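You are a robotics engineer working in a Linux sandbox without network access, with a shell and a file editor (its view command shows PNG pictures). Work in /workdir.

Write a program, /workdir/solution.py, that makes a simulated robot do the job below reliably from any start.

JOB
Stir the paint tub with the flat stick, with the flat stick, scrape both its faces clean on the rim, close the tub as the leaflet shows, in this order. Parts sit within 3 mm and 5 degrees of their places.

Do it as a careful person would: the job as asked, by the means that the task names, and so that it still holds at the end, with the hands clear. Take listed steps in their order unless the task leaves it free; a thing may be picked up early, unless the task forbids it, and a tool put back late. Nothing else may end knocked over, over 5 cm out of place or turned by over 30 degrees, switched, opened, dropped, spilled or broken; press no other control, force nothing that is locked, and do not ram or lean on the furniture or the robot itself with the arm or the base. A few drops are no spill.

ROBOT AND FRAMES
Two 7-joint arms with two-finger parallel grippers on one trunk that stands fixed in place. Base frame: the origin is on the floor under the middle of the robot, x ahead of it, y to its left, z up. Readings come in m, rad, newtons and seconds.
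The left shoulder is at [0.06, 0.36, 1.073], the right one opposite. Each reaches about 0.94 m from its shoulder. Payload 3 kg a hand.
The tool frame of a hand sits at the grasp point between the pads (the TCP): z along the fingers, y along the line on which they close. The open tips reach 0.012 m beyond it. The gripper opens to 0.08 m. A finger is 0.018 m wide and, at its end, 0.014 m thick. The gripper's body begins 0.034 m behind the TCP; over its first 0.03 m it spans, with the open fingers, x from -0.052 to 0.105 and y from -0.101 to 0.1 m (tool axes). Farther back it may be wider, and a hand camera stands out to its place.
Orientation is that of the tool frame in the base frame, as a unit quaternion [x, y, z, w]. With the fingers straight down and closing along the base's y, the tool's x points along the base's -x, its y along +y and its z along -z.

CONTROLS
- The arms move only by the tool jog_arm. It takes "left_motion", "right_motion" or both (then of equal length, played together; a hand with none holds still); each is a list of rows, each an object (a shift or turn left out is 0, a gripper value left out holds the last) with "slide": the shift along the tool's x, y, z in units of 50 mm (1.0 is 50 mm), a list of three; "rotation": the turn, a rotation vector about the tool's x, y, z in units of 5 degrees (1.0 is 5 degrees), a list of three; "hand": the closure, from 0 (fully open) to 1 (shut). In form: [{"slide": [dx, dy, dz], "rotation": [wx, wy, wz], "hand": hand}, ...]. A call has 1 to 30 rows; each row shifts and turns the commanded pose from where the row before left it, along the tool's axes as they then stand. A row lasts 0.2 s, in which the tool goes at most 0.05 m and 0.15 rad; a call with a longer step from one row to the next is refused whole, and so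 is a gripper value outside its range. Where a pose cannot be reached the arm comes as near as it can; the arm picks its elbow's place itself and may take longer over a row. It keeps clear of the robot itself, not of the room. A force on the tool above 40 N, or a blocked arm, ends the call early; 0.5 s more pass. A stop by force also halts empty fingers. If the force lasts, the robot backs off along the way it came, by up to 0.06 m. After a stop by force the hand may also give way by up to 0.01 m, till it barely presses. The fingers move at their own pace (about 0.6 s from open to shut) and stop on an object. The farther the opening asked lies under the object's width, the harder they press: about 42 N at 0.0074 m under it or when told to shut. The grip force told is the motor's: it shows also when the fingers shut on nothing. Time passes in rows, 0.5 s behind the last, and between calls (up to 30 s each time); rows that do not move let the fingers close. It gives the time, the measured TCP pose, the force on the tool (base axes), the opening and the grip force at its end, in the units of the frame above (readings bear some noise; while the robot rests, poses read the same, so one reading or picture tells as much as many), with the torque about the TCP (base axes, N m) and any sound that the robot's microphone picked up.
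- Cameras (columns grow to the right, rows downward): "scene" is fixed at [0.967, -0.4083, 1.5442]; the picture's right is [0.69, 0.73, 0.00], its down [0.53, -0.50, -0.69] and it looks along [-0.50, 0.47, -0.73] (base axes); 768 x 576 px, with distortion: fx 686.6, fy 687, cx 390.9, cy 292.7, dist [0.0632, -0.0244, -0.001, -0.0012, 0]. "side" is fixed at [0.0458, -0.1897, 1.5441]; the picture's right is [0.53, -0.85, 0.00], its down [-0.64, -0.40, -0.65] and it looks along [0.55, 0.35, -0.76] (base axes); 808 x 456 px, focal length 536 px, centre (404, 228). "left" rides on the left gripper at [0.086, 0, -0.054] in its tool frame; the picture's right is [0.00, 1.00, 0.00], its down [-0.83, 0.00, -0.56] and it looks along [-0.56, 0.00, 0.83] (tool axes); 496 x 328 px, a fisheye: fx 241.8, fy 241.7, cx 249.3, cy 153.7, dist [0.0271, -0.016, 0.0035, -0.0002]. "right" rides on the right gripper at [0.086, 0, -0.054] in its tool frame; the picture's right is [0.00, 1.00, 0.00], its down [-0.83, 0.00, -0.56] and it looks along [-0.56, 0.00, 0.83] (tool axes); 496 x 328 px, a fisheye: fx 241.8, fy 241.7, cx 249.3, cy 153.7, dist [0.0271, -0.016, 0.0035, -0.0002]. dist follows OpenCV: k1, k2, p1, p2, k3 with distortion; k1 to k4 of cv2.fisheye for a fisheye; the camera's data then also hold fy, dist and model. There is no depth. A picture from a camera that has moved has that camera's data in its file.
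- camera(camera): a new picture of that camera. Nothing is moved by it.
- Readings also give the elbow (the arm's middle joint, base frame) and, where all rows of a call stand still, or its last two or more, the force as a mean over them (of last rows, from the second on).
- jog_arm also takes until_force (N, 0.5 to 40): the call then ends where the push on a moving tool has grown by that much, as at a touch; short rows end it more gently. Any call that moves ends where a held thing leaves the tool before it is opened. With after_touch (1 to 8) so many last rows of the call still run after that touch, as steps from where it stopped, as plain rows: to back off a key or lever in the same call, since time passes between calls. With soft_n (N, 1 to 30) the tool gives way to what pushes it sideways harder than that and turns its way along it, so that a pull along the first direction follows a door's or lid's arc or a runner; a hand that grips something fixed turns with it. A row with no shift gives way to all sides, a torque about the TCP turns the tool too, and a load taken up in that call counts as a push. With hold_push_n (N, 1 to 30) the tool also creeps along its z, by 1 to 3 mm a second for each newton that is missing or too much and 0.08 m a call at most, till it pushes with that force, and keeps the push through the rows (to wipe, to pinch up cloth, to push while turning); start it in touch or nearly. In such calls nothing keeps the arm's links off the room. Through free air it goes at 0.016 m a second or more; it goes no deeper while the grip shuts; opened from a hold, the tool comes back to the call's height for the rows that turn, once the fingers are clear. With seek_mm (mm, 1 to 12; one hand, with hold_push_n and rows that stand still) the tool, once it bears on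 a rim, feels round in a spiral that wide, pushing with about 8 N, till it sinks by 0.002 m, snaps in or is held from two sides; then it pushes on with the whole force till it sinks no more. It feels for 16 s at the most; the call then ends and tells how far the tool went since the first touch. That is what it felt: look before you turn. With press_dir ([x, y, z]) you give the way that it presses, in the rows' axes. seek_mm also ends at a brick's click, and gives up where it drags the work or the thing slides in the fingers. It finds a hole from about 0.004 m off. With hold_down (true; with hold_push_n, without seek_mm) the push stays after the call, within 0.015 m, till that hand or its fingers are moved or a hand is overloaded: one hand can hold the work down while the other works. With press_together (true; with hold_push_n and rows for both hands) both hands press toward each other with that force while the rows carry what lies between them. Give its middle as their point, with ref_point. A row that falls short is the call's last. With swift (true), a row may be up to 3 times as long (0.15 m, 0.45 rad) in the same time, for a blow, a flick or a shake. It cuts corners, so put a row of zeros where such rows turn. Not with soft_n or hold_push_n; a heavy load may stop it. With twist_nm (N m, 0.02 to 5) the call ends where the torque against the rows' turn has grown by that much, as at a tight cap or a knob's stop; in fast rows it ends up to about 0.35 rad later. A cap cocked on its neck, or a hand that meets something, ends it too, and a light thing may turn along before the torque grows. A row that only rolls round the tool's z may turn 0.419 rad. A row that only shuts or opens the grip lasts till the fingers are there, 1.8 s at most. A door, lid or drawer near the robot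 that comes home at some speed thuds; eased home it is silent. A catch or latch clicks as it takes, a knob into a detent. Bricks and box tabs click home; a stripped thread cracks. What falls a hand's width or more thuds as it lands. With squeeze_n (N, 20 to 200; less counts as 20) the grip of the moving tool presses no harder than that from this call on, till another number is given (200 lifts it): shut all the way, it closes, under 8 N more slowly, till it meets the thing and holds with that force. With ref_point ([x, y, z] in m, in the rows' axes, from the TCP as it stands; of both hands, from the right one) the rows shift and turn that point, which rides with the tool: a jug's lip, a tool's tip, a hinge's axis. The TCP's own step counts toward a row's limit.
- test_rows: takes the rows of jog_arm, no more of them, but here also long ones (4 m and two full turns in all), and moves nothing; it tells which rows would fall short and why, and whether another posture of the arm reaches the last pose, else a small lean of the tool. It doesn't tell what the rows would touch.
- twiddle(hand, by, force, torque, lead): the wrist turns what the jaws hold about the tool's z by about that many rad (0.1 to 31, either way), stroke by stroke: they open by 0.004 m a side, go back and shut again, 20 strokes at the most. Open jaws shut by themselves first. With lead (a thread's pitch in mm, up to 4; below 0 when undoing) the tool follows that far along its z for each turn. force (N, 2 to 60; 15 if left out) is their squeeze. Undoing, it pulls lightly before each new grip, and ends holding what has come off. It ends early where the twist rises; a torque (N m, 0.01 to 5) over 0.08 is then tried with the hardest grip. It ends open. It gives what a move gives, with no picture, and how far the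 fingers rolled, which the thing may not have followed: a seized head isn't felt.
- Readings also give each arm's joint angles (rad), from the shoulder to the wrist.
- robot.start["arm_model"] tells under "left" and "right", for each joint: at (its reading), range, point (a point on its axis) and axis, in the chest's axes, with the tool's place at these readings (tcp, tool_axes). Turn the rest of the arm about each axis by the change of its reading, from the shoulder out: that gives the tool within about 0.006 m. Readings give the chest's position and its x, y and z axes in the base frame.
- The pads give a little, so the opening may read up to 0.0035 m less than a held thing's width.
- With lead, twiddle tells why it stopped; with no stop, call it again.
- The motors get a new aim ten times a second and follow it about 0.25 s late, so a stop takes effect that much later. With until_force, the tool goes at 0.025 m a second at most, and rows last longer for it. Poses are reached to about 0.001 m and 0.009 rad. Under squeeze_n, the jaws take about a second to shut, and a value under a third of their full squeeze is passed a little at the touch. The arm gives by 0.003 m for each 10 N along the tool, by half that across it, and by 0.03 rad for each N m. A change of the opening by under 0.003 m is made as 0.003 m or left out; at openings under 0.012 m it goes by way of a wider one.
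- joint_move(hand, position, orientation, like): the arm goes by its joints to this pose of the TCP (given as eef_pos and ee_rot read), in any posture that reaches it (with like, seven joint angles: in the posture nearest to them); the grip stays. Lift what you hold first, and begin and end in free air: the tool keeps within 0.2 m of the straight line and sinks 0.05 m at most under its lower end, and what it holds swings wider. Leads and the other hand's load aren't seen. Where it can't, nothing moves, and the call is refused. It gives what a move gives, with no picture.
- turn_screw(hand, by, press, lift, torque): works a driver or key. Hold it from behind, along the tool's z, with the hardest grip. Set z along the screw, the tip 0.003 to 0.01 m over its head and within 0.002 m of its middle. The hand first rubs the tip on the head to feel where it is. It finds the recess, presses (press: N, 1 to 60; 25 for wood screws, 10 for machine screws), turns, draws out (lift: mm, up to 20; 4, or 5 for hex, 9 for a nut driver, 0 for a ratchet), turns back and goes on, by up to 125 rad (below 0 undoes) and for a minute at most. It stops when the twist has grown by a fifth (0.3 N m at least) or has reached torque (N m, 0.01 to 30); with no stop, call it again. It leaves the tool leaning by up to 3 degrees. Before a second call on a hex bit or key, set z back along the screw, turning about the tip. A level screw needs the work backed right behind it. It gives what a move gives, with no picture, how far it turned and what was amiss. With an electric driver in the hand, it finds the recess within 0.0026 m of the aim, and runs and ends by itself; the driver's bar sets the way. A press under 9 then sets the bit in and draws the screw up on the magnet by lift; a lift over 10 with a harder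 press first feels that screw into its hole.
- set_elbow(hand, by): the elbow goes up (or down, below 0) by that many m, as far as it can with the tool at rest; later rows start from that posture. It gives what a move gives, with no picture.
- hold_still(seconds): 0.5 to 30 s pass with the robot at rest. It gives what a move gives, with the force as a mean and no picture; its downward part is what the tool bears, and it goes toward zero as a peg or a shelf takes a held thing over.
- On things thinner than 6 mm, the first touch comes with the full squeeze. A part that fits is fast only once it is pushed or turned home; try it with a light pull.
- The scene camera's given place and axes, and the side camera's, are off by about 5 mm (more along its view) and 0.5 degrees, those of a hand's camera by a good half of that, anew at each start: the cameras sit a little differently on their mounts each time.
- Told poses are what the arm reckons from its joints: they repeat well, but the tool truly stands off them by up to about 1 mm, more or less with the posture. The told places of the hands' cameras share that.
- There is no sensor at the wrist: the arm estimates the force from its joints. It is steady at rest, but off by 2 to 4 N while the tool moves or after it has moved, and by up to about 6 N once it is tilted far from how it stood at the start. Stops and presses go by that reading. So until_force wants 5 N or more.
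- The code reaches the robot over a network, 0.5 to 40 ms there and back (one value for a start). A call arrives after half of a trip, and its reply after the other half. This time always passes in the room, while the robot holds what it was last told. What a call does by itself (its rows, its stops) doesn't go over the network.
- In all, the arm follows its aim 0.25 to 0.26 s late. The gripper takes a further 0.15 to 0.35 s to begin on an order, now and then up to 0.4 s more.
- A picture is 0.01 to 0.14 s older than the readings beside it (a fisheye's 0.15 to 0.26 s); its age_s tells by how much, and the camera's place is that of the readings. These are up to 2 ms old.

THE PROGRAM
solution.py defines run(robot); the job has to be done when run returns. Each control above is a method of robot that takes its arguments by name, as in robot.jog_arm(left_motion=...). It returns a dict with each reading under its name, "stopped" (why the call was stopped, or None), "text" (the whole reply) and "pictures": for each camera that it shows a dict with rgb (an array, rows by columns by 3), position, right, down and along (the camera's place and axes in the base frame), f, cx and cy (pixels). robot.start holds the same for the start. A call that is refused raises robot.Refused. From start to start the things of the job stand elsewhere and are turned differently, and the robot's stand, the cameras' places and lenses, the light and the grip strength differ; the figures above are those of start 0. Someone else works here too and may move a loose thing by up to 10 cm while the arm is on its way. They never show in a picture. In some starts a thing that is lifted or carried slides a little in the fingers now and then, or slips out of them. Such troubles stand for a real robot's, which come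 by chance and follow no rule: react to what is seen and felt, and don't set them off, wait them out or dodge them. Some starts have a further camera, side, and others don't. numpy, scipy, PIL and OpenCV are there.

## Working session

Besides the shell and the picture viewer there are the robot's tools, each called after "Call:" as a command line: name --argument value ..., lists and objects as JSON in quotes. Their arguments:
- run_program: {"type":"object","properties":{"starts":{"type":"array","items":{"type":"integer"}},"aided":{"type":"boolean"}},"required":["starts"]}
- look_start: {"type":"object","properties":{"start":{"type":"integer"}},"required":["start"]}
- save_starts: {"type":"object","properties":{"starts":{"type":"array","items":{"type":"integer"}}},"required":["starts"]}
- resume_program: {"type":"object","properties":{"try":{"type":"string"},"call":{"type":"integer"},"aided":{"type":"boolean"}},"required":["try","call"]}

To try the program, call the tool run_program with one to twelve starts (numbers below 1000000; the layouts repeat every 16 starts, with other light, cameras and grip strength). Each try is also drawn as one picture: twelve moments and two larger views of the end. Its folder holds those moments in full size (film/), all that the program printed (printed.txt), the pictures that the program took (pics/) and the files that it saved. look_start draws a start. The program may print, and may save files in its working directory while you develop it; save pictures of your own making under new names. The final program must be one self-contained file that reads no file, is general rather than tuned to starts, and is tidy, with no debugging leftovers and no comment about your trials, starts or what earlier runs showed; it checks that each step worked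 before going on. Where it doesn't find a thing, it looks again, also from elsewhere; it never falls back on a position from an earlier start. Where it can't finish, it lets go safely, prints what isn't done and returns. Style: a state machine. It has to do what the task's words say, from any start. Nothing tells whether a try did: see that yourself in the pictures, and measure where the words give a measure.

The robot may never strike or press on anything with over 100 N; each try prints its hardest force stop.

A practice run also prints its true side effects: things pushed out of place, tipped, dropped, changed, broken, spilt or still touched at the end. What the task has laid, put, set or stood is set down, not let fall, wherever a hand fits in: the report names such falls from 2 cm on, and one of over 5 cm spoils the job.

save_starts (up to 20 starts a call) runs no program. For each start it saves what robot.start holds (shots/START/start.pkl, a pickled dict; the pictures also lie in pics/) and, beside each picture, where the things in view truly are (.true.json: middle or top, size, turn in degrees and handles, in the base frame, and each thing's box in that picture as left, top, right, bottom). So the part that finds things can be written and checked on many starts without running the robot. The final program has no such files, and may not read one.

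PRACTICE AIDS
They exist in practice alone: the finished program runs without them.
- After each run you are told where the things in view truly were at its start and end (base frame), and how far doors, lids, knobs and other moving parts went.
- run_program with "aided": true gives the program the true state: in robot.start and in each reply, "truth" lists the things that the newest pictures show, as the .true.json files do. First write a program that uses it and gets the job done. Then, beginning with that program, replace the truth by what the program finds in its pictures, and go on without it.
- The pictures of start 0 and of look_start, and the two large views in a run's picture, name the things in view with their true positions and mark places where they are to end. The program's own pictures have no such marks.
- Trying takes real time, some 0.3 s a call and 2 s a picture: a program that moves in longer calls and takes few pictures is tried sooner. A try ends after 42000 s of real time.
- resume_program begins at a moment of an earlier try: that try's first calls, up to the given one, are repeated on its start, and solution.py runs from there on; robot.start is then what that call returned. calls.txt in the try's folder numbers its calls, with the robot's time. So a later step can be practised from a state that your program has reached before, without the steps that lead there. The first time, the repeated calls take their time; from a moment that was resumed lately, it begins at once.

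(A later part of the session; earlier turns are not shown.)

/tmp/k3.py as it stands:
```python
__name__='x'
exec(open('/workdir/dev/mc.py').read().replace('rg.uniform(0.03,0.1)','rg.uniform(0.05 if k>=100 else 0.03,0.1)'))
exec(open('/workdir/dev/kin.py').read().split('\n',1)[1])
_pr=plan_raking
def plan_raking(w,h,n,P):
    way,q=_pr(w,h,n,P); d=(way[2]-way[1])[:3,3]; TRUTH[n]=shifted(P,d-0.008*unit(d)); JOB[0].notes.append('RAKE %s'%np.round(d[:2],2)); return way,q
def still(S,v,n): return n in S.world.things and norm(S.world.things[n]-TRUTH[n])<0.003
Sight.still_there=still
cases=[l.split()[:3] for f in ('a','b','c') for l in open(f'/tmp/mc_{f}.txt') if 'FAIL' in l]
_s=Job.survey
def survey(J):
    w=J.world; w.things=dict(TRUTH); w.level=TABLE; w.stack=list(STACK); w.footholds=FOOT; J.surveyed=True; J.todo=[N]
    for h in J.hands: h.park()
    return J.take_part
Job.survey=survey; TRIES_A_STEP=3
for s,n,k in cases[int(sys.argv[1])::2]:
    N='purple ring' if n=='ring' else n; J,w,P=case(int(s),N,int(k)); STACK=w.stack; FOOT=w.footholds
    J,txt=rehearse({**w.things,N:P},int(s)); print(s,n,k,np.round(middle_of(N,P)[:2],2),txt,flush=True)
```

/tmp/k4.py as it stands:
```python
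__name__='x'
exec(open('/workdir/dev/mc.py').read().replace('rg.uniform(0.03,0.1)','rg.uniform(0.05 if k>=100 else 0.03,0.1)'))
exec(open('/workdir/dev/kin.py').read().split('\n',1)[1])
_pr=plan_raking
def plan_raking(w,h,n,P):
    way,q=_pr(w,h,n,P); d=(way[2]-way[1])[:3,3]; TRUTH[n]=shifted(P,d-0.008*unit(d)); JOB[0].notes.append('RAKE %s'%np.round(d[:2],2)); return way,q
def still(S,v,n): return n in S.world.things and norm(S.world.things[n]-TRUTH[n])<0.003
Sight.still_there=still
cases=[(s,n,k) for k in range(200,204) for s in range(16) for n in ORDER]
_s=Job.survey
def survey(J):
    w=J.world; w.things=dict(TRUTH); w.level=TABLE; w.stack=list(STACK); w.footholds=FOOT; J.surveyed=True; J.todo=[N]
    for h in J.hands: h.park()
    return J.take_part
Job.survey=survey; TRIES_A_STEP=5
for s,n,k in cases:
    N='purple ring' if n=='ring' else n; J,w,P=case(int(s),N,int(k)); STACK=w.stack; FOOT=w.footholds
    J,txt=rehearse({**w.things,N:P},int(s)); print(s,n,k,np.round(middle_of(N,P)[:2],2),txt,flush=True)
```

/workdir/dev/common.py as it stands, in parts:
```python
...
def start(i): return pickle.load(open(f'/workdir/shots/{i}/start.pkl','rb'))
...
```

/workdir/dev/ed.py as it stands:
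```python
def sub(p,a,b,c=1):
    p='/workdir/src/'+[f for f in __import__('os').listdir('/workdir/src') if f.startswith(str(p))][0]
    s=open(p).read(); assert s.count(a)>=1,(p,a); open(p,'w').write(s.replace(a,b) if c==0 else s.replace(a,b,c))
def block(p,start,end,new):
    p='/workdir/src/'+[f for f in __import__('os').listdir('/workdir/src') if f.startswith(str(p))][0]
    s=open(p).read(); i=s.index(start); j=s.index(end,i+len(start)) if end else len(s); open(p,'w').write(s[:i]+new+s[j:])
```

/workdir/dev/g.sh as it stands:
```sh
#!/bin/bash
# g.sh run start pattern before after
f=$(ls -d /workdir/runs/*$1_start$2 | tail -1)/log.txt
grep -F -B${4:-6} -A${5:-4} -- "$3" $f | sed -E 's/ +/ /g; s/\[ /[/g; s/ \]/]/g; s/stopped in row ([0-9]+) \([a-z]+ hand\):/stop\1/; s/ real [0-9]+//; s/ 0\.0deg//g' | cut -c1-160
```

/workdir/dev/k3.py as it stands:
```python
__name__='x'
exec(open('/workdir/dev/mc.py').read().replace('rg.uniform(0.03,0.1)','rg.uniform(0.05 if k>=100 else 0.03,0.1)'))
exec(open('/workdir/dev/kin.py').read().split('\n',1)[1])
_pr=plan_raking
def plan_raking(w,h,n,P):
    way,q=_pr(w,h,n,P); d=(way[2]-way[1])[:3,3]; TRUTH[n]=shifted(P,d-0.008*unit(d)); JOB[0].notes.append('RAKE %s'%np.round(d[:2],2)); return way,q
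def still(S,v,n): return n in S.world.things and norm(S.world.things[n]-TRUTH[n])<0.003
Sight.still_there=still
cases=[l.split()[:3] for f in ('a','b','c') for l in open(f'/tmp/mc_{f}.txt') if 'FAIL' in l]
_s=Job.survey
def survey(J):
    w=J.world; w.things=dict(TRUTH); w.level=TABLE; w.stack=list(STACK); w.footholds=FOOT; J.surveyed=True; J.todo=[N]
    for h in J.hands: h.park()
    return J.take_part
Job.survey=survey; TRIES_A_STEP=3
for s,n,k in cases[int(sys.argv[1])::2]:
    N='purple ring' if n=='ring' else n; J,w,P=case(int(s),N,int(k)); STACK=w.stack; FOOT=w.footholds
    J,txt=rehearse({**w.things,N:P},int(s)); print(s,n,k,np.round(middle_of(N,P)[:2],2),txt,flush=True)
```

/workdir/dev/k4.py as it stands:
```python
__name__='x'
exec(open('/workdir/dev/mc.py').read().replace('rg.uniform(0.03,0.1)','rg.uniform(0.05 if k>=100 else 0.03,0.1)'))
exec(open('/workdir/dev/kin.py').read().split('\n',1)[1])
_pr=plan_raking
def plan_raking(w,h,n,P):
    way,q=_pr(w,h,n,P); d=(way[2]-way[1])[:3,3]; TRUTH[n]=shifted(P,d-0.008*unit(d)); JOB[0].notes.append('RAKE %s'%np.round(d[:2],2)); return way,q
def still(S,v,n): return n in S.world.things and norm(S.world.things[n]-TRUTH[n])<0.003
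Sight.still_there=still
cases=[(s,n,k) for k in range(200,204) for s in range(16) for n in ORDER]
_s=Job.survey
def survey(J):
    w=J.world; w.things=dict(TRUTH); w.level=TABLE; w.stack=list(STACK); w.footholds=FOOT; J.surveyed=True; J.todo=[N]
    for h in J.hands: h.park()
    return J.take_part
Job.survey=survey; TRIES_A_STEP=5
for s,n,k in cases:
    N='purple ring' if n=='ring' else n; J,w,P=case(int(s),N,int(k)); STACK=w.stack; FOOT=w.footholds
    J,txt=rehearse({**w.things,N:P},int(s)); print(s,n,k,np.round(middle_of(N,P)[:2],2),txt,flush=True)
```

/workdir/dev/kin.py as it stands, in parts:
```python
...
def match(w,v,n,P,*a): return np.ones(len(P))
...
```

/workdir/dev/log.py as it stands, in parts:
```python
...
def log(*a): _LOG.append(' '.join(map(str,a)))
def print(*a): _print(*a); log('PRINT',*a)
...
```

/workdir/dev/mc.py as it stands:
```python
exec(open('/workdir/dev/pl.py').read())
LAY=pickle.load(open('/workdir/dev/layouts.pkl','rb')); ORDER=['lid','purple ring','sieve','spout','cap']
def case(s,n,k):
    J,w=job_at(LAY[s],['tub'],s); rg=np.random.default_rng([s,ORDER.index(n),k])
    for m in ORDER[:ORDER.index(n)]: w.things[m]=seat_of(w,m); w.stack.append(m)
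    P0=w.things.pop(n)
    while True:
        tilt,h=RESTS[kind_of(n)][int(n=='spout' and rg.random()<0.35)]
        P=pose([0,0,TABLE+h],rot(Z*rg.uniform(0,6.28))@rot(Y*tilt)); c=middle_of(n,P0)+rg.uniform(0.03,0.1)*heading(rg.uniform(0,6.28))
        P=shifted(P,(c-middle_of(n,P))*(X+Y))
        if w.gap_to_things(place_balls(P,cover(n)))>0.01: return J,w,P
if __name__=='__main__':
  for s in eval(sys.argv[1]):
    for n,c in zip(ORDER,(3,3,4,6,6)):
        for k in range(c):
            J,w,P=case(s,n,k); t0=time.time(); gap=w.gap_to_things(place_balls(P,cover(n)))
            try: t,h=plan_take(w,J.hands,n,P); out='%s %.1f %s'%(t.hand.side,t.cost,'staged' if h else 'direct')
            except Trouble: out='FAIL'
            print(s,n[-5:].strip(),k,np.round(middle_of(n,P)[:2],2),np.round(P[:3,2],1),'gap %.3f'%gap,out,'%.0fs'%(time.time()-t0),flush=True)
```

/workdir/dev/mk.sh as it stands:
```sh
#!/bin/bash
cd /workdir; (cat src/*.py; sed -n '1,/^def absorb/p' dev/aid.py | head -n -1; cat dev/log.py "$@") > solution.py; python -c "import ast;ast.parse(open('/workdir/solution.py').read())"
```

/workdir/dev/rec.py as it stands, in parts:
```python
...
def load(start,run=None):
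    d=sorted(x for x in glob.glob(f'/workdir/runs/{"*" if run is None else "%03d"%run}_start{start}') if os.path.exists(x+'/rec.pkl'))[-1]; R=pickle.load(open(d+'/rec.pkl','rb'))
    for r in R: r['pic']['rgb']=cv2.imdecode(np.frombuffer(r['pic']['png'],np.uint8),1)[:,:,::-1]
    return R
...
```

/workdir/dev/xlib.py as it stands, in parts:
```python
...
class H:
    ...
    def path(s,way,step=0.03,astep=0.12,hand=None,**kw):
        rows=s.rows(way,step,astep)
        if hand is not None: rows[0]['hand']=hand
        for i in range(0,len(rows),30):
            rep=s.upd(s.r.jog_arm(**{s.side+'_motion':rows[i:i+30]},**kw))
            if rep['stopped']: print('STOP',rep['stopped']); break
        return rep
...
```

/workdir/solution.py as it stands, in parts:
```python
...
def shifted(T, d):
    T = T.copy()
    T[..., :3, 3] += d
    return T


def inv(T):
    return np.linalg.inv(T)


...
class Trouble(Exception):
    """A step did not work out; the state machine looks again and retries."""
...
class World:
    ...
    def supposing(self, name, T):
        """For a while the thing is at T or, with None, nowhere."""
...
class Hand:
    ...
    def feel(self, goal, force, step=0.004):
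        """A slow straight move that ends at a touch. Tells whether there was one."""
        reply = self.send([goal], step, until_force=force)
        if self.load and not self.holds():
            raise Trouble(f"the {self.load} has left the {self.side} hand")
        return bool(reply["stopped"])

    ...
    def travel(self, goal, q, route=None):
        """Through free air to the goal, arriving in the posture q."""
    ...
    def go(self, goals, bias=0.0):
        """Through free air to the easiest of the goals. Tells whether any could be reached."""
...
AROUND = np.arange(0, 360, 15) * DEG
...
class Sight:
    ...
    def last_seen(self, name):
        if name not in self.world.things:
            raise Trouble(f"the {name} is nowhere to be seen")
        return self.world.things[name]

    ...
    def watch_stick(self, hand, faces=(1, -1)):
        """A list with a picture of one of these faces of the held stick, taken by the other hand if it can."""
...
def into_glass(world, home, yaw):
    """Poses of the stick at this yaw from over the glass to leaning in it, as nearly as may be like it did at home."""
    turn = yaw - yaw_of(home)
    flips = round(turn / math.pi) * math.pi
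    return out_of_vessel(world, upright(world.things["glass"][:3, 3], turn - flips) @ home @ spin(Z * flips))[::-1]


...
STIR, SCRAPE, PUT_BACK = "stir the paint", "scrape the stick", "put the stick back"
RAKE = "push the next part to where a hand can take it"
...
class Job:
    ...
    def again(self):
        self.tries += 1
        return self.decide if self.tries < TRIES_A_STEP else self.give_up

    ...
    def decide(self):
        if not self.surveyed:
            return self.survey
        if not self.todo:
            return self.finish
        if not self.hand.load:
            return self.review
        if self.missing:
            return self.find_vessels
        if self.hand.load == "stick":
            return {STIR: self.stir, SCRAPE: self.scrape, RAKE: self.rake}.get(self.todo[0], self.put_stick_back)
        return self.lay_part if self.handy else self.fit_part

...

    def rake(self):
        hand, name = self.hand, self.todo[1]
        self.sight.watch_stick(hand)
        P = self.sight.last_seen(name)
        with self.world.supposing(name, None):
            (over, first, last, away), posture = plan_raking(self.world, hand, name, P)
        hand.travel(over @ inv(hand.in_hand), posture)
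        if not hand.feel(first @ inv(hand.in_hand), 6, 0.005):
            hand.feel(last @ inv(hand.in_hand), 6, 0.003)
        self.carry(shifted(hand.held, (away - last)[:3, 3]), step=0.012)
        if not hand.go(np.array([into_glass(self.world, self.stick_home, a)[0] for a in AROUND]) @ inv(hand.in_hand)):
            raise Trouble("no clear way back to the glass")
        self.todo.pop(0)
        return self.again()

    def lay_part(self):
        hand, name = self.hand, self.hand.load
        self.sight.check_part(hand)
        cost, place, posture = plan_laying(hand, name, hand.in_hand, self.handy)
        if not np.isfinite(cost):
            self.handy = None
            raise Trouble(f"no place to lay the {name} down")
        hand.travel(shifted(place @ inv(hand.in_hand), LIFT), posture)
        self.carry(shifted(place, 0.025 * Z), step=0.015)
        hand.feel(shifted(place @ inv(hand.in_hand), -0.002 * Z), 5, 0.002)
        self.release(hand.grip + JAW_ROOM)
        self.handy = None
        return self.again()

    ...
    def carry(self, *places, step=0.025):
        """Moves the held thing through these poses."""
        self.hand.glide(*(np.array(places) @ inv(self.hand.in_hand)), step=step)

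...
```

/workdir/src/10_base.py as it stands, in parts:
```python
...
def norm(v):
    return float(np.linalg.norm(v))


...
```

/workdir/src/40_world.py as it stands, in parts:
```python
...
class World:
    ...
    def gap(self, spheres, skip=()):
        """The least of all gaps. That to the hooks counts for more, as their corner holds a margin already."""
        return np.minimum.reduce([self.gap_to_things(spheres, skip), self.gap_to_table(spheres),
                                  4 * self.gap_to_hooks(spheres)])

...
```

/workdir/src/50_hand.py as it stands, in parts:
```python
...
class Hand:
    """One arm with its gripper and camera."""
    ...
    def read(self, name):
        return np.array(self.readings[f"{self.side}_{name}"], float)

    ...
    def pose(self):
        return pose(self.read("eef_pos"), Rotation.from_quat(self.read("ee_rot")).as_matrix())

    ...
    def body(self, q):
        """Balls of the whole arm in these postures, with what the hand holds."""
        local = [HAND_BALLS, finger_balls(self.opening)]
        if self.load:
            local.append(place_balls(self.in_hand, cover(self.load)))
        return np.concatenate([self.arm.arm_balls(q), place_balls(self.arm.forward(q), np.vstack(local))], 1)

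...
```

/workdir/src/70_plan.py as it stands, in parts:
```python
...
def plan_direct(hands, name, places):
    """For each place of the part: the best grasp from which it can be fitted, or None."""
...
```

Call:
run_program --starts '[69,93,97,98,99,100,101,102,103,104,105,106]'

```text
start 69: the program ran to its end; ended at 830 s after 521 calls; force stops 0; side effects: none; picture: runs/039_start69/film.png
truly, at the start (base frame, m): flat stick middle [0.647, -0.044, 0.849], turned -93.0 degrees; paint tub middle [0.51, 0.018, 0.786], turned 0.0 degrees; purple ring middle [0.389, -0.043, 0.746], turned 96.0 degrees; sieve middle [0.735, 0.012, 0.755], turned 51.0 degrees; tub lid middle [0.529, -0.123, 0.76], turned 87.0 degrees; spout middle [0.816, -0.049, 0.76], turned -123.0 degrees; spout cap middle [0.428, 0.114, 0.748], turned 17.0 degrees; leaflet middle [0.558, 0.335, 0.873], turned 15.0 degrees; drip glass middle [0.646, -0.062, 0.79], turned -3.0 degrees
truly, at the end (base frame, m): flat stick middle [0.647, -0.044, 0.846], turned -93.0 degrees; paint tub middle [0.511, 0.018, 0.786], turned 4.0 degrees; purple ring middle [0.51, 0.018, 0.836], turned 119.0 degrees; sieve middle [0.51, 0.018, 0.852], turned 49.0 degrees; tub lid middle [0.511, 0.018, 0.839], turned 90.0 degrees; spout middle [0.511, 0.018, 0.873], turned -105.0 degrees; spout cap middle [0.511, 0.018, 0.894], turned 116.0 degrees
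The paint is stirred, the stick is scraped and the tub is closed.

start 93: the program ran to its end; ended at 929 s after 620 calls; force stops 0; side effects: none; picture: runs/039_start93/film.png
truly, at the start (base frame, m): flat stick middle [0.832, 0.144, 0.849], turned -123.0 degrees; paint tub middle [0.66, 0.068, 0.786], turned 0.0 degrees; purple ring middle [0.554, 0.121, 0.746], turned -108.0 degrees; sieve middle [0.736, -0.098, 0.755], turned -30.0 degrees; tub lid middle [0.497, -0.074, 0.76], turned 130.0 degrees; spout middle [0.842, 0.02, 0.76], turned 36.0 degrees; spout cap middle [0.733, 0.163, 0.748], turned -138.0 degrees; leaflet middle [0.663, 0.347, 0.873], turned 6.0 degrees; yellow ring middle [0.475, 0.183, 0.746], turned 0.0 degrees; green ring middle [0.435, 0.103, 0.746], turned 0.0 degrees
truly, at the end (base frame, m): flat stick middle [0.833, 0.144, 0.845], turned -128.0 degrees; paint tub middle [0.66, 0.068, 0.786], turned -1.0 degrees; purple ring middle [0.66, 0.068, 0.836], turned -123.0 degrees; sieve middle [0.659, 0.069, 0.852], turned -15.0 degrees; tub lid middle [0.66, 0.068, 0.839], turned 147.0 degrees; spout middle [0.66, 0.068, 0.873], turned 115.0 degrees; spout cap middle [0.66, 0.068, 0.894], turned -95.0 degrees
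Trying again: the right hand was stopped: stopped in row 5 (right hand): the held thing left the tool; the commanded pose is now the measured one.
The paint is stirred, the stick is scraped and the tub is closed.

start 97: the program ran to its end; ended at 689 s after 447 calls; force stops 0; side effects: none; picture: runs/039_start97/film.png
truly, at the start (base frame, m): flat stick middle [0.61, 0.157, 0.849], turned -89.0 degrees; paint tub middle [0.51, 0.018, 0.786], turned 0.0 degrees; purple ring middle [0.426, 0.146, 0.746], turned 44.0 degrees; sieve middle [0.66, -0.087, 0.755], turned -91.0 degrees; tub lid middle [0.349, -0.099, 0.76], turned -83.0 degrees; spout middle [0.807, -0.066, 0.76], turned 177.0 degrees; spout cap middle [0.773, 0.062, 0.748], turned 60.0 degrees; leaflet middle [0.451, 0.318, 0.873], turned 5.0 degrees; drip glass middle [0.61, 0.14, 0.79], turned 1.0 degrees; yellow ring middle [0.325, 0.133, 0.746], turned 0.0 degrees
truly, at the end (base frame, m): flat stick middle [0.61, 0.157, 0.846], turned -87.0 degrees; paint tub middle [0.511, 0.018, 0.786], turned -1.0 degrees; purple ring middle [0.512, 0.018, 0.836], turned 21.0 degrees; sieve middle [0.511, 0.018, 0.852], turned -75.0 degrees; tub lid middle [0.511, 0.018, 0.839], turned -57.0 degrees; spout middle [0.511, 0.018, 0.873], turned -75.0 degrees; spout cap middle [0.511, 0.018, 0.894], turned -150.0 degrees
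The paint is stirred, the stick is scraped and the tub is closed.

start 98: the program ran to its end; ended at 863 s after 542 calls; force stops 0; side effects: none; picture: runs/039_start98/film.png
truly, at the start (base frame, m): flat stick middle [0.797, 0.105, 0.849], turned -73.0 degrees; paint tub middle [0.66, 0.068, 0.786], turned 0.0 degrees; purple ring middle [0.779, -0.059, 0.746], turned 153.0 degrees; sieve middle [0.667, -0.057, 0.755], turned -94.0 degrees; tub lid middle [0.466, -0.066, 0.76], turned 112.0 degrees; spout middle [0.511, 0.087, 0.76], turned 61.0 degrees; spout cap middle [0.545, 0.163, 0.748], turned -99.0 degrees; leaflet middle [0.674, 0.381, 0.873], turned 12.0 degrees; yellow ring middle [0.475, 0.183, 0.746], turned 0.0 degrees; green ring middle [0.435, 0.103, 0.746], turned 0.0 degrees
truly, at the end (base frame, m): flat stick middle [0.798, 0.105, 0.846], turned -76.0 degrees; paint tub middle [0.661, 0.067, 0.786], turned 0.0 degrees; purple ring middle [0.661, 0.067, 0.836], turned 170.0 degrees; sieve middle [0.661, 0.067, 0.852], turned -76.0 degrees; tub lid middle [0.661, 0.067, 0.839], turned 140.0 degrees; spout middle [0.661, 0.067, 0.873], turned 129.0 degrees; spout cap middle [0.661, 0.067, 0.894], turned 141.0 degrees
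The paint is stirred, the stick is scraped and the tub is closed.

start 99: the program ran to its end; ended at 894 s after 579 calls; force stops 0; side effects: none; picture: runs/039_start99/film.png
truly, at the start (base frame, m): flat stick middle [0.681, 0.022, 0.849], turned -122.0 degrees; paint tub middle [0.51, 0.018, 0.786], turned 0.0 degrees; purple ring middle [0.617, 0.128, 0.746], turned 34.0 degrees; sieve middle [0.808, 0.065, 0.755], turned -97.0 degrees; tub lid middle [0.342, -0.081, 0.76], turned 127.0 degrees; spout middle [0.543, -0.126, 0.76], turned 156.0 degrees; spout cap middle [0.729, -0.057, 0.748], turned -135.0 degrees; leaflet middle [0.458, 0.345, 0.873], turned -5.0 degrees; drip glass middle [0.672, 0.007, 0.79], turned -32.0 degrees; yellow ring middle [0.325, 0.133, 0.746], turned 0.0 degrees
truly, at the end (base frame, m): flat stick middle [0.681, 0.022, 0.846], turned -122.0 degrees; paint tub middle [0.51, 0.017, 0.786], turned 1.0 degrees; purple ring middle [0.51, 0.016, 0.836], turned 33.0 degrees; sieve middle [0.51, 0.016, 0.852], turned -103.0 degrees; tub lid middle [0.51, 0.017, 0.839], turned 121.0 degrees; spout middle [0.51, 0.017, 0.873], turned 99.0 degrees; spout cap middle [0.51, 0.017, 0.894], turned 68.0 degrees
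Trying again: no clear way for the left arm.
The paint is stirred, the stick is scraped and the tub is closed.

start 100: the program ran to its end; ended at 859 s after 560 calls; force stops 0; side effects: none; picture: runs/039_start100/film.png
truly, at the start (base frame, m): flat stick middle [0.793, 0.121, 0.849], turned -89.0 degrees; paint tub middle [0.61, 0.118, 0.786], turned 0.0 degrees; purple ring middle [0.549, 0.231, 0.746], turned 130.0 degrees; sieve middle [0.615, 0.002, 0.755], turned -155.0 degrees; tub lid middle [0.415, -0.008, 0.76], turned -122.0 degrees; spout middle [0.81, 0.01, 0.76], turned -135.0 degrees; spout cap middle [0.575, -0.062, 0.748], turned -178.0 degrees; leaflet middle [0.591, 0.434, 0.873], turned 1.0 degrees; yellow ring middle [0.425, 0.233, 0.746], turned 0.0 degrees
truly, at the end (base frame, m): flat stick middle [0.792, 0.121, 0.845], turned -85.0 degrees; paint tub middle [0.61, 0.118, 0.786], turned 0.0 degrees; purple ring middle [0.61, 0.118, 0.836], turned 123.0 degrees; sieve middle [0.61, 0.119, 0.852], turned -149.0 degrees; tub lid middle [0.61, 0.118, 0.839], turned -87.0 degrees; spout middle [0.61, 0.118, 0.873], turned -165.0 degrees; spout cap middle [0.61, 0.118, 0.894], turned 104.0 degrees
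Trying again: the lid does not go in from this grasp.
Trying again: the lid does not go in from this grasp.
The paint is stirred, the stick is scraped and the tub is closed.

start 101: the program ran to its end; ended at 915 s after 577 calls; force stops 0; side effects: none; picture: runs/039_start101/film.png
truly, at the start (base frame, m): flat stick middle [0.647, -0.044, 0.849], turned -93.0 degrees; paint tub middle [0.51, 0.018, 0.786], turned 0.0 degrees; purple ring middle [0.389, -0.043, 0.746], turned 96.0 degrees; sieve middle [0.735, 0.012, 0.755], turned 51.0 degrees; tub lid middle [0.529, -0.123, 0.76], turned 87.0 degrees; spout middle [0.816, -0.049, 0.76], turned -123.0 degrees; spout cap middle [0.428, 0.114, 0.748], turned 17.0 degrees; leaflet middle [0.558, 0.335, 0.873], turned 15.0 degrees; drip glass middle [0.646, -0.062, 0.79], turned -3.0 degrees; yellow ring middle [0.325, 0.133, 0.746], turned 0.0 degrees
truly, at the end (base frame, m): flat stick middle [0.647, -0.044, 0.846], turned -94.0 degrees; paint tub middle [0.509, 0.018, 0.786], turned 5.0 degrees; purple ring middle [0.51, 0.019, 0.836], turned 105.0 degrees; sieve middle [0.51, 0.018, 0.852], turned 46.0 degrees; tub lid middle [0.509, 0.018, 0.839], turned 105.0 degrees; spout middle [0.509, 0.018, 0.873], turned -105.0 degrees; spout cap middle [0.509, 0.018, 0.894], turned 116.0 degrees
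Trying again: the right hand was stopped: stopped in row 5 (right hand): the held thing left the tool; the commanded pose is now the measured one.
The paint is stirred, the stick is scraped and the tub is closed.

start 102: the program ran to its end; ended at 872 s after 566 calls; force stops 0; side effects: none; picture: runs/039_start102/film.png
truly, at the start (base frame, m): flat stick middle [0.785, 0.066, 0.849], turned -84.0 degrees; paint tub middle [0.61, 0.018, 0.786], turned 0.0 degrees; purple ring middle [0.473, 0.012, 0.746], turned -171.0 degrees; sieve middle [0.549, 0.163, 0.755], turned -96.0 degrees; tub lid middle [0.563, -0.122, 0.76], turned -63.0 degrees; spout middle [0.778, -0.113, 0.76], turned 31.0 degrees; spout cap middle [0.775, 0.164, 0.748], turned 142.0 degrees; leaflet middle [0.564, 0.309, 0.873], turned 2.0 degrees; drip glass middle [0.787, 0.049, 0.79], turned 6.0 degrees
truly, at the end (base frame, m): flat stick middle [0.784, 0.066, 0.847], turned -81.0 degrees; paint tub middle [0.61, 0.017, 0.786], turned 0.0 degrees; purple ring middle [0.61, 0.017, 0.836], turned -159.0 degrees; sieve middle [0.61, 0.017, 0.852], turned -108.0 degrees; tub lid middle [0.61, 0.017, 0.839], turned -59.0 degrees; spout middle [0.61, 0.017, 0.873], turned 97.0 degrees; spout cap middle [0.61, 0.017, 0.894], turned 143.0 degrees
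The paint is stirred, the stick is scraped and the tub is closed.

start 103: the program ran to its end; ended at 937 s after 599 calls; force stops 0; side effects: none; picture: runs/039_start103/film.png
truly, at the start (base frame, m): flat stick middle [0.672, 0.07, 0.849], turned -61.0 degrees; paint tub middle [0.56, 0.118, 0.786], turned 0.0 degrees; purple ring middle [0.469, 0.233, 0.746], turned 56.0 degrees; sieve middle [0.568, 0.242, 0.755], turned 176.0 degrees; tub lid middle [0.42, 0.04, 0.76], turned 0.0 degrees; spout middle [0.641, 0.248, 0.76], turned -46.0 degrees; spout cap middle [0.575, -0.042, 0.748], turned -149.0 degrees; leaflet middle [0.563, 0.429, 0.873], turned 2.0 degrees; drip glass middle [0.68, 0.054, 0.79], turned 29.0 degrees
truly, at the end (base frame, m): flat stick middle [0.672, 0.07, 0.845], turned -64.0 degrees; paint tub middle [0.561, 0.119, 0.786], turned 0.0 degrees; purple ring middle [0.561, 0.119, 0.836], turned 22.0 degrees; sieve middle [0.561, 0.119, 0.852], turned 146.0 degrees; tub lid middle [0.561, 0.119, 0.839], turned 26.0 degrees; spout middle [0.561, 0.119, 0.873], turned 99.0 degrees; spout cap middle [0.561, 0.119, 0.894], turned 105.0 degrees
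The paint is stirred, the stick is scraped and the tub is closed.

start 104: the program ran to its end; ended at 808 s after 502 calls; force stops 0; side effects: none; picture: runs/039_start104/film.png
truly, at the start (base frame, m): flat stick middle [0.775, 0.228, 0.849], turned -70.0 degrees; paint tub middle [0.66, 0.118, 0.786], turned 0.0 degrees; purple ring middle [0.562, 0.223, 0.746], turned 123.0 degrees; sieve middle [0.817, 0.046, 0.755], turned -10.0 degrees; tub lid middle [0.565, -0.058, 0.76], turned 39.0 degrees; spout middle [0.695, 0.206, 0.76], turned -159.0 degrees; spout cap middle [0.698, -0.045, 0.748], turned 19.0 degrees; yellow ring middle [0.475, 0.233, 0.746], turned 0.0 degrees; leaflet middle [0.662, 0.434, 0.873], turned 12.0 degrees; green ring middle [0.435, 0.153, 0.746], turned 0.0 degrees; drip glass middle [0.781, 0.212, 0.79], turned 20.0 degrees
truly, at the end (base frame, m): flat stick middle [0.775, 0.228, 0.845], turned -67.0 degrees; paint tub middle [0.661, 0.119, 0.786], turned 0.0 degrees; purple ring middle [0.66, 0.119, 0.836], turned 106.0 degrees; sieve middle [0.66, 0.118, 0.852], turned -8.0 degrees; tub lid middle [0.661, 0.119, 0.839], turned 52.0 degrees; spout middle [0.661, 0.119, 0.873], turned 104.0 degrees; spout cap middle [0.661, 0.119, 0.894], turned -105.0 degrees
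The paint is stirred, the stick is scraped and the tub is closed.

start 105: the program ran to its end; ended at 788 s after 515 calls; force stops 0; side effects: none; picture: runs/039_start105/film.png
truly, at the start (base frame, m): flat stick middle [0.671, 0.126, 0.849], turned -105.0 degrees; paint tub middle [0.51, 0.018, 0.786], turned 0.0 degrees; purple ring middle [0.57, 0.148, 0.746], turned -111.0 degrees; sieve middle [0.466, 0.178, 0.755], turned 77.0 degrees; tub lid middle [0.48, -0.134, 0.76], turned 92.0 degrees; spout middle [0.707, -0.015, 0.76], turned -72.0 degrees; spout cap middle [0.65, -0.033, 0.748], turned 78.0 degrees; leaflet middle [0.57, 0.342, 0.873], turned -9.0 degrees; drip glass middle [0.667, 0.109, 0.79], turned -15.0 degrees
truly, at the end (base frame, m): flat stick middle [0.671, 0.126, 0.845], turned -103.0 degrees; paint tub middle [0.51, 0.018, 0.786], turned 0.0 degrees; purple ring middle [0.509, 0.017, 0.836], turned -119.0 degrees; sieve middle [0.509, 0.017, 0.852], turned 68.0 degrees; tub lid middle [0.51, 0.018, 0.839], turned 107.0 degrees; spout middle [0.51, 0.018, 0.873], turned -105.0 degrees; spout cap middle [0.51, 0.018, 0.894], turned -67.0 degrees
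The paint is stirred, the stick is scraped and the tub is closed.

start 106: the program ran to its end; ended at 862 s after 571 calls; force stops 0; side effects: none; picture: runs/039_start106/film.png
truly, at the start (base frame, m): flat stick middle [0.658, 0.191, 0.849], turned -127.0 degrees; paint tub middle [0.56, 0.068, 0.786], turned 0.0 degrees; purple ring middle [0.38, -0.001, 0.746], turned -44.0 degrees; sieve middle [0.855, -0.011, 0.755], turned -138.0 degrees; tub lid middle [0.547, -0.081, 0.76], turned -16.0 degrees; spout middle [0.738, -0.067, 0.76], turned 26.0 degrees; spout cap middle [0.515, 0.2, 0.748], turned -147.0 degrees; leaflet middle [0.542, 0.373, 0.873], turned 1.0 degrees; yellow ring middle [0.375, 0.183, 0.746], turned 0.0 degrees; drip glass middle [0.648, 0.177, 0.79], turned -37.0 degrees
truly, at the end (base frame, m): flat stick middle [0.66, 0.19, 0.845], turned -135.0 degrees; paint tub middle [0.56, 0.068, 0.786], turned 1.0 degrees; purple ring middle [0.559, 0.068, 0.836], turned -58.0 degrees; sieve middle [0.56, 0.068, 0.852], turned -111.0 degrees; tub lid middle [0.56, 0.068, 0.839], turned -8.0 degrees; spout middle [0.56, 0.068, 0.873], turned 107.0 degrees; spout cap middle [0.56, 0.068, 0.894], turned 82.0 degrees
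The paint is stirred, the stick is scraped and the tub is closed.
```

```bash
cd /workdir; grep -c leant runs/039_*/log.txt | grep -v ":0"; dev/g.sh 39 100 "Trying" 22 16 | cut -c1-190 | head -110
```

```text
 fit #35-40 stick 0.74 [0.7964 0.0853 0.7503] 
> take_part ['lid'] t 447.9
 fit #41-42 lid 0.66 [0.4142 -0.0084 0.74] 
 take right cost 0.00 lean 0 skew 0 roll 0 
 settle #43 lid 0.75 moved [0.1 0.2 0.] 
 settle #44 lid 0.70 moved [0.2 -0.2 0.] 
 width 0.0328 grip 27.2
> fit_part ['lid'] t 475.2
 settle #45 lid 0.32 moved [-0. 0.2 -0.1] 
 fit #45 lid 0.38 [0.4143 -0.0086 0.8061] 
 held #45 was 0.29 
 settle #46 lid 0.33 moved [-0.1 -0. -0.1] 
 fit #46 lid 0.33 [0.6099 0.1178 0.8856] 
 held #46 was 0.33 
 settle #46 tub 0.54 moved [-0.4 -0.3 0.] 
 settle #47 lid 0.37 moved [-0.2 -0.1 -0.3] 
 fit #47 lid 0.53 [0.6094 0.118 0.8306] 
 held #47 was 0.34 
 settle #47 tub 0.54 moved [0.1 -0.2 0.] 
 r t 488.9 [0.6095 0.1185 0.8486] F [1.8 -0.2 -0.1] w 0.0351 stop6 the force on the to 
 r t 506.1 [0.6107 0.1125 0.8508] F [3.2 9.9 9.3] w 0.0351 ['the right tool went since the first touch: [0.001, -0.0062, 0.0022]']
 r t 507.3 [0.6096 0.114 0.85] F [0.5 2.1 2.3] w 0.0351 stop3 the force on the to 
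PRINT Trying again: the lid does not go in from this grasp.
> recover ['lid'] t 507.3
> fit_part ['lid'] t 509.6
 settle #48 lid 0.40 moved [-0. 0. -0.2] 
 fit #48 lid 0.53 [0.6112 0.1141 0.9281] 
 held #48 was 0.39 
 settle #49 lid 0.40 moved [0.1 -0.2 -0.5] 
 fit #49 lid 0.48 [0.6105 0.1173 0.8859] 
 held #49 was 0.37 
 settle #49 tub 0.55 moved [0. 0.5 0.] 
 settle #50 lid 0.40 moved [-0.3 -0.2 -0.3] 
 fit #50 lid 0.53 [0.6097 0.1184 0.8313] 
 held #50 was 0.37 
 settle #50 tub 0.55 moved [0.1 -0.2 0.] 
 r t 519.6 [0.6097 0.1186 0.8485] F [0.2 -0.3 0.6] w 0.0351 stop8 the force on the to 
 r t 527.5 [0.6079 0.1148 0.8498] F [1.4 1.2 1.4] w 0.0351 stop5 it sank and bears a ['the right tool went since the first touch: [-0.0019, -0.0042, 0.0013]']
 r t 529.0 [0.6087 0.1158 0.8495] F [1.5 0.1 1.7] w 0.0351 stop3 the force on the to 
PRINT Trying again: the lid does not go in from this grasp.
> recover ['lid'] t 529.0
> lay_part ['lid'] t 538.3
 settle #51 lid 0.44 moved [0.1 -0.1 -0.1] 
 fit #51 lid 0.51 [0.6094 0.115 0.9268] 
 held #51 was 0.43 
 r t 547.4 [0.4713 -0.0299 0.7693] F [0.4 0.1 0.2] w 0.0351 stop14 the force on the t 
> review ['lid'] t 550.0
 fit #52-54 tub 0.62 [0.6092 0.1196 0.746] 
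> take_part ['lid'] t 560.3
 fit #55-56 lid 0.73 [0.4706 -0.031 0.74] 
 take left cost 0.00 lean 0 skew 0 roll 0 
 settle #57 lid 0.72 moved [0.8 -0.4 0.] 
 settle #58 lid 0.69 moved [-0.2 -0.1 0.] 
 width 0.0347 grip 27.1
> fit_part ['lid'] t 591.4
 settle #59 lid 0.46 moved [-0.5 -0.1 0.1] 
```

```bash
cd /workdir && dev/g.sh 39 99 "Trying" 6 12 | cut -c1-150; dev/g.sh 39 93 "Trying" 7 3 | cut -c1-190; dev/g.sh 39 101 "Trying" 7 3 | cut -c1-190; wc -l /tmp/k4.txt; grep -c RAKE /tmp/k4.txt; grep "Trying\|Not done\|Error" /tmp/k4.txt | cut -c1-260; pgrep -f k4.py
```

```text
> check_fit ['lid'] t 445.7
> review ['purple ring'] t 445.7
 fit #49-51 tub 0.62 [0.51 0.018 0.746] 
> take_part ['purple ring'] t 456.2
 fit #52-53 purple ring 0.75 [0.6178 0.1269 0.74] 
 take right cost 0.02 lean 0 skew 0 roll 0 
PRINT Trying again: no clear way for the left arm.
> recover ['purple ring'] t 473.7
> review ['purple ring'] t 473.7
 fit #54-56 tub 0.50 [0.51 0.0177 0.746] 
> take_part ['purple ring'] t 490.7
 fit #57-58 purple ring 0.78 [0.6181 0.1267 0.74] 
 take right cost 0.02 lean 0 skew 0 roll 0 
 settle #59 purple ring 0.70 moved [-0.7 0.6 0.] 
 settle #60 purple ring 0.70 moved [0.3 0.1 0.] 
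 width 0.0464 grip 34.2
> fit_part ['purple ring'] t 530.5
 settle #61 purple ring 0.72 moved [0. -0.3 0.2] 
 fit #61 purple ring 0.72 [0.6173 0.1278 0.8095] 
 hollowness 0.259
 hollowness -0.007
 take right cost 0.69 lean -50 skew 0 roll 0 
 settle #110 cap 0.62 moved [-0.5 0.3 0.] 0.4deg 
 settle #111 cap 0.69 moved [-0.1 -0. 0.] 
 width 0.0162 grip 25.4
 r t 844.9 [0.5245 -0.0779 0.8252] F [0.4 -1.9 -0.3] w 0.0 stop5 the held thing left 
PRINT Trying again: the right hand was stopped: stop5 the held thing left the tool; the commanded pose is now the measured one.
> recover ['cap'] t 844.9
> review ['cap'] t 844.9
 fit #112-114 tub 0.60 [0.6599 0.0675 0.746] 
> take_part ['lid'] t 404.5
 fit #41-42 lid 0.72 [0.5297 -0.1231 0.74] 
 take right cost 0.04 lean 0 skew 0 roll 0 
 settle #43 lid 0.73 moved [-0. 0.1 0.] 
 settle #44 lid 0.66 moved [-0.3 0.1 0.] 
 width 0.0348 grip 40.2
 r t 440.9 [0.5306 -0.1227 0.8369] F [2. -1.3 -2.1] w 0.0 stop5 the held thing left 
PRINT Trying again: the right hand was stopped: stop5 the held thing left the tool; the commanded pose is now the measured one.
> recover ['lid'] t 440.9
> review ['lid'] t 440.9
 fit #45-47 tub 0.53 [0.5104 0.0171 0.746] 
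320 /tmp/k4.txt
10
13 cap 200 [0.69 0.2 ] cap:l4.4s cap:l2.2s cap:l2.2s cap:l2.2s cap:l2.2s [Not done: fit the cap] 45s
8 spout 202 [0.65 0.25] spout:l1.9 [Trying again: no clear way for the left arm.] OK 6s
11 spout 203 [0.54 0.17] spout:l2.4 [Trying again: no clear way for the left arm.] OK 5s
11 cap 203 [0.6  0.19] cap:l2.2s [Trying again: no clear way for the left arm.] cap:r0.7 OK 10s
```

```bash
cd /workdir && cat > /tmp/sl.py <<'E'
import glob,pickle,re,os,numpy as np
rows=[]
for d in sorted(glob.glob('/workdir/runs/02[78]_*')+glob.glob('/workdir/runs/03[679]_*')):
    R=pickle.load(open(d+'/rec.pkl','rb')); L=open(d+'/log.txt').read().split('\n')
    for i,l in enumerate(L):
        m=re.match(r'\s+held #(\d+)',l)
        if not m: continue
        k=int(m[1]); a=re.match(r'\s+settle #\d+ ([a-z ]+) ([\d.-]+) moved',L[i-2]); b=re.match(r'\s+fit #\d+ ([a-z ]+) ([\d.-]+) \[(.*?)\]',L[i-1])
        if not(a and b): continue
        P=R[k]['tool']@R[k]['in_hand']; s=np.linalg.norm(np.array(b[3].split(),float)-P[:3,3])*1000
        rows.append((a[1],os.path.basename(d),k,float(a[2]),float(b[2]),s,'CHANGED' in l))
print(len(rows))
for r in sorted(rows):
    if r[4]>0.45 and r[3]/r[4]<0.85: print('%s %s #%d %.2f %.2f slide %.1f'%r[:6],'ratio %.2f'%(r[3]/r[4]),r[6] or '')
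E
python3 /tmp/sl.py; for d in runs/03[679]_*; do awk '/fit_part \[.lid/{f=1} f&&/stopped/{print $0; exit}' $d/log.txt | sed 's/.*\[\(.*\)\] F.*/\1/' | awk '{printf "%s ",$3}'; done; echo
cat > /tmp/k5.py <<'E'
import sys; sys.argv=['x','0']
src=open('/workdir/dev/k3.py').read()
import re
src=re.sub(r'(?m)^cases=.*',"cases=[(13,'cap',200),0,(8,'spout',202),0,(11,'spout',203),0,(11,'cap',203)]",src)
head,tail=src.split('for s,n,k in cases')
exec(head)
import builtins
_rt=Hand.route_to
def rt(h,end):
    r=_rt(h,end)
    if r is None and np.allclose(end,h.rest):
        builtins.print('NOWAY',h.joints,h.pose[:3,3],h.pose[:3,2],'gap',h.world.gap(h.body(h.joints)),[_rt(h,end) is not None for _ in range(6)])
    return r
Hand.route_to=rt
_pt=plan_take
def plan_take(w,H,n,P):
    d=plan_direct(H,n,P[None])[0]; builtins.print('  P',P[:3,3],P[:3,2],P[:3,1],'direct',d and d.cost); return _pt(w,H,n,P)
exec('for s,n,k in cases'+tail)
E
python3 /tmp/k5.py
```

```text
722
cap 027_start65 #103 0.41 0.59 slide 3.5 ratio 0.69 
cap 028_start77 #127 0.12 0.51 slide 3.5 ratio 0.24 True
cap 036_start81 #89 0.40 0.50 slide 2.5 ratio 0.80 
cap 036_start84 #89 0.39 0.61 slide 0.8 ratio 0.64 
cap 037_start92 #125 0.42 0.52 slide 3.0 ratio 0.81 
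cap 039_start97 #89 0.38 0.49 slide 0.9 ratio 0.78 
lid 039_start100 #47 0.37 0.53 slide 2.7 ratio 0.70 
lid 039_start100 #48 0.40 0.53 slide 1.5 ratio 0.75 
lid 039_start100 #49 0.40 0.48 slide 2.3 ratio 0.83 
lid 039_start100 #50 0.40 0.53 slide 2.1 ratio 0.75 
lid 039_start99 #46 0.13 0.55 slide 4.9 ratio 0.24 True
sieve 027_start67 #68 0.39 0.46 slide 0.7 ratio 0.85 
sieve 028_start75 #66 0.39 0.46 slide 0.7 ratio 0.85 
sieve 028_start75 #68 0.41 0.57 slide 1.0 ratio 0.72 
sieve 036_start85 #67 0.46 0.61 slide 1.0 ratio 0.75 
sieve 036_start85 #68 0.40 0.58 slide 1.0 ratio 0.69 
spout 027_start72 #88 0.32 0.62 slide 2.3 ratio 0.52 True
spout 028_start79 #77 0.20 0.51 slide 2.3 ratio 0.39 True
spout 037_start92 #96 0.44 0.60 slide 2.5 ratio 0.73 
spout 039_start69 #79 0.46 0.58 slide 1.2 ratio 0.79 
spout 039_start93 #89 0.25 0.58 slide 1.6 ratio 0.43 True
0.8467 0.8456 0.8463 0.8458 0.8468 0.8466 0.846 0.8458 0.8454 0.8474 0.8462 0.8461 0.8459 0.8459 0.8458 0.8459 0.8486 0.8457 0.8462 0.8462 0.8464 0.8465 0.8466 0.8461 0.8465 0.8461 0.846 0.8568 
  P [0.682  0.2035 0.7484] [ 0.991  -0.1336  0.    ] [0.1336 0.991  0.    ] direct None
  P [ 0.48   -0.02    0.7464] [ 0.5   -0.866 -0.   ] [0.8561 0.4943 0.151 ] direct None
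  P [ 0.48   -0.02    0.7464] [ 0.5   -0.866 -0.   ] [0.8561 0.4943 0.151 ] direct None
13 cap 200 [0.69 0.2 ] cap:l4.4s cap:l2.2s cap:l2.2s [Not done: fit the cap] 29s
  P [0.6525 0.2362 0.7605] [-0.1535  0.9881  0.    ] [-0.9881 -0.1535  0.    ] direct 1.8989217867623884
8 spout 202 [0.65 0.25] spout:l1.9 [Trying again: no clear way for the left arm.] OK 7s
  P [0.5338 0.1579 0.7605] [0.2761 0.9611 0.    ] [-0.9611  0.2761  0.    ] direct 2.352183249337017
11 spout 203 [0.54 0.17] spout:l2.4 [Trying again: no clear way for the left arm.] OK 6s
  P [0.6048 0.1839 0.7484] [-0.158   0.9874  0.    ] [-0.9874 -0.158   0.    ] direct None
  P [ 0.66   -0.12    0.7464] [ 0.866 -0.5    0.   ] [ 0.5    0.866 -0.   ] direct 0.6642200381427191
11 cap 203 [0.6  0.19] cap:l2.2s [Trying again: no clear way for the left arm.] cap:r0.7 OK 13s
```

```bash
cd /workdir && python3 - <<'E'
exec(open('/workdir/dev/ed.py').read())
block(80,"    def rake(self):","    def lay_part(self):",'''    def rake(self):
        self.todo.remove(RAKE)
        hand, name = self.hand, self.todo[0]
        self.sight.watch_stick(hand)
        P = self.sight.last_seen(name)
        with self.world.supposing(name, None):
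            (over, first, last, away), posture = plan_raking(self.world, hand, name, P)
        hand.travel(over @ inv(hand.in_hand), posture)
        if not hand.feel(first @ inv(hand.in_hand), 6, 0.005):
            hand.feel(last @ inv(hand.in_hand), 6, 0.003)
        self.carry(shifted(hand.held, (away - last)[:3, 3]), step=0.012)
        return self.again()

    def end_raking(self):
        over_glass = np.array([into_glass(self.world, self.stick_home, yaw)[0] for yaw in AROUND])
        if not self.hand.go(over_glass @ inv(self.hand.in_hand)):
            raise Trouble("no clear way back to the glass")
        return self.put_stick_back

''')
sub(80,'''            return {STIR: self.stir, SCRAPE: self.scrape, RAKE: self.rake}.get(self.todo[0], self.put_stick_back)
''','''            states = {STIR: self.stir, SCRAPE: self.scrape, PUT_BACK: self.put_stick_back, RAKE: self.rake}
            return states.get(self.todo[0], self.end_raking)
''')
E
sed -e "s/^cases=.*/cases=[(13,'cap',102),0,(5,'spout',100),0,(12,'ring',109)]/" dev/k3.py > /tmp/k6.py; python3 /tmp/k6.py 0; python3 dev/kin.py "[13,8]"
rm -rf bak/src_ctx8b; cp -r src bak/src_ctx8b
cat src/*.py > solution.py; awk 'length>120' solution.py; wc -l solution.py; python3 -m pyflakes solution.py 2>&1 | head; python3 -m pycodestyle --max-line-length=120 solution.py 2>&1 | head; grep -n "open(\|pickle\|truth\|start [0-9]\|print(" solution.py
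python3 - <<'E'
import ast,re
s=open('/workdir/solution.py').read(); t=ast.parse(s)
names=[n.name for n in ast.walk(t) if isinstance(n,(ast.FunctionDef,ast.ClassDef))]+[x.id for n in t.body if isinstance(n,ast.Assign) for tg in n.targets for x in ast.walk(tg) if isinstance(x,ast.Name)]
print('unused',[n for n in set(names) if len(re.findall(r'\b'+n+r'\b',s))<2])
print('blank runs',[s[:m.start()].count('\n') for m in re.finditer(r'\n{4,}',s)], repr(s[-40:]))
E
grep -n "#" solution.py | cut -c1-170
```

```text
13 cap 102 [0.78 0.09] stick:l0.2 RAKE [-0.04 -0.19] cap:r1.6 OK 14s
5 spout 100 [ 0.87 -0.01] stick:l0.1 RAKE [-0.16  0.06] spout:l2.4s spout:l0.7 OK 28s
12 ring 109 [0.49 0.19] stick:r0.1 RAKE [-0.07 -0.03] ring:r0.2 OK 21s
13 stick:l0.1 lid:l0.0 ring:r0.1 sieve:r0.0 spout:r2.9s spout:l1.1 cap:l3.9s cap:l0.7 OK 26s
8 stick:l0.1 lid:r0.0 ring:r0.0 sieve:l0.0 spout:l5.3s spout:r0.6 cap:l2.2 OK 27s
2104 solution.py
python3.13: No module named pyflakes
python3.13: No module named pycodestyle
1726:                print(f"Trying again: {trouble}.")
1947:        print("The paint is stirred, the stick is scraped and the tub is closed.")
1950:        print("Not done:", ", ".join(f"fit the {step}" if kind_of(step) in PARTS else step for step in self.todo))
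unused []
blank runs [] '\n\n\ndef run(robot):\n    Job(robot).run()\n'
21:# ---------------------------------------------------------------- geometry
118:# ---------------------------------------------------------------- arm model
163:        hinge, side = self.axes[3], self.axes[5] * self.axes[0][2]  # The arms are mirror images.
232:# ---------------------------------------------------------------- the shapes of things
238:TIP_HEIGHT = 0.012  # Of the stick's tip over the foot of the vessel that it leans in.
246:# Round things, along their own z from the foot up: the corners (height, radius) of the outside, and other rims.
259:PLAIN = ("ring", "spout", "cap")  # Of one dark colour, so that only their silhouettes show.
261:# Flat things: their plane in the thing's frame, the corners of the outline in it, and half the thickness.
270:# What a camera sees of a gripper, in the tool frame; the finger is the one at +y, with the jaws shut.
277:# How the parts can lie on the table: tilt of the axis and height of the foot. The first is the handiest.
435:# ---------------------------------------------------------------- the hands' cameras
505:# ---------------------------------------------------------------- the room
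507:# The room is not looked at beyond the table, so the arms keep within SIDE_LIMIT, and out of the corner beside and
508:# behind each shoulder where things hang on a wall (x up to, |y| from, z from and to).
520:        self.level = TABLE + LEAFLET_RISE  # Nothing goes lower until the tall things have been found.
585:# ---------------------------------------------------------------- moving a hand
607:        self.unmet = []  # Tool poses of grasps that were begun and have not come off.
647:    # -- clearance
705:    # -- moves
847:# ---------------------------------------------------------------- matching outlines to pictures
849:# How far a pose may be off: the spread of shifts (m) along the axes and of turns (rad) about them.
850:# The turns go round the pivot, a point in the thing's own frame.
962:# ---------------------------------------------------------------- searching the table
969:# How a thing stands out: the height at which to look, the radii between which it lies and those between which
970:# its surroundings lie (mm), and the step in colour from them to it. The steel sieve is as grey as the table,
971:# so its step is one in the unevenness of the colour.
1148:# ---------------------------------------------------------------- looking
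1151:FOUND = 0.35  # The least match of a thing that is really there.
1152:LEAST_SLIDE = 0.005  # The least slide of the held stick that a picture tells for certain.
1156:# Where the cameras stand to see the whole table, and where they aim: (x, x) for both hands and (y, y) for each.
1179:    # -- taking pictures
1213:    # -- things on the table
1279:            return True  # The stick shows better than the glass that it leans in.
1345:    # -- the stick at work
1367:    # -- the parts at work
1389:        if ray[2] > -0.5 and score < 1.6 * FOUND:  # So flat and poor a view tells little about distance.
1407:# ---------------------------------------------------------------- choosing grasps and ways
1409:# grip: height over the part's foot of the grasp for fitting it; waist: that of the grasp for shifting it on the table;
1410:# width: across the grasp; support: what it goes onto; seat: height of its foot over the tub's floor once fitted;
1411:# entry: how far over the seat it can first touch; skew: how far the jaws may stand askew to fetch it, lying,
1412:# out of a tight spot. In the order of the leaflet.
1430:# grasp: the tool in the thing's frame; aside: how far to the side the hand begins its way in and ends its way out.
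1556:    rolls = pose(), spin(-Z * math.atan2(y, x))  # The second brings the hand on top of a lying part.
1693:# ---------------------------------------------------------------- the job
1698:# The long strokes dip the stick's tip again, so short ones follow.
1746:    # -- states: choosing
1783:    # -- states: the stick
1794:        if self.todo[0] == PUT_BACK:  # It has fallen into the paint again.
1847:    # -- states: the parts
1935:    # -- states: trouble and the end
1955:    # -- shared moves
```

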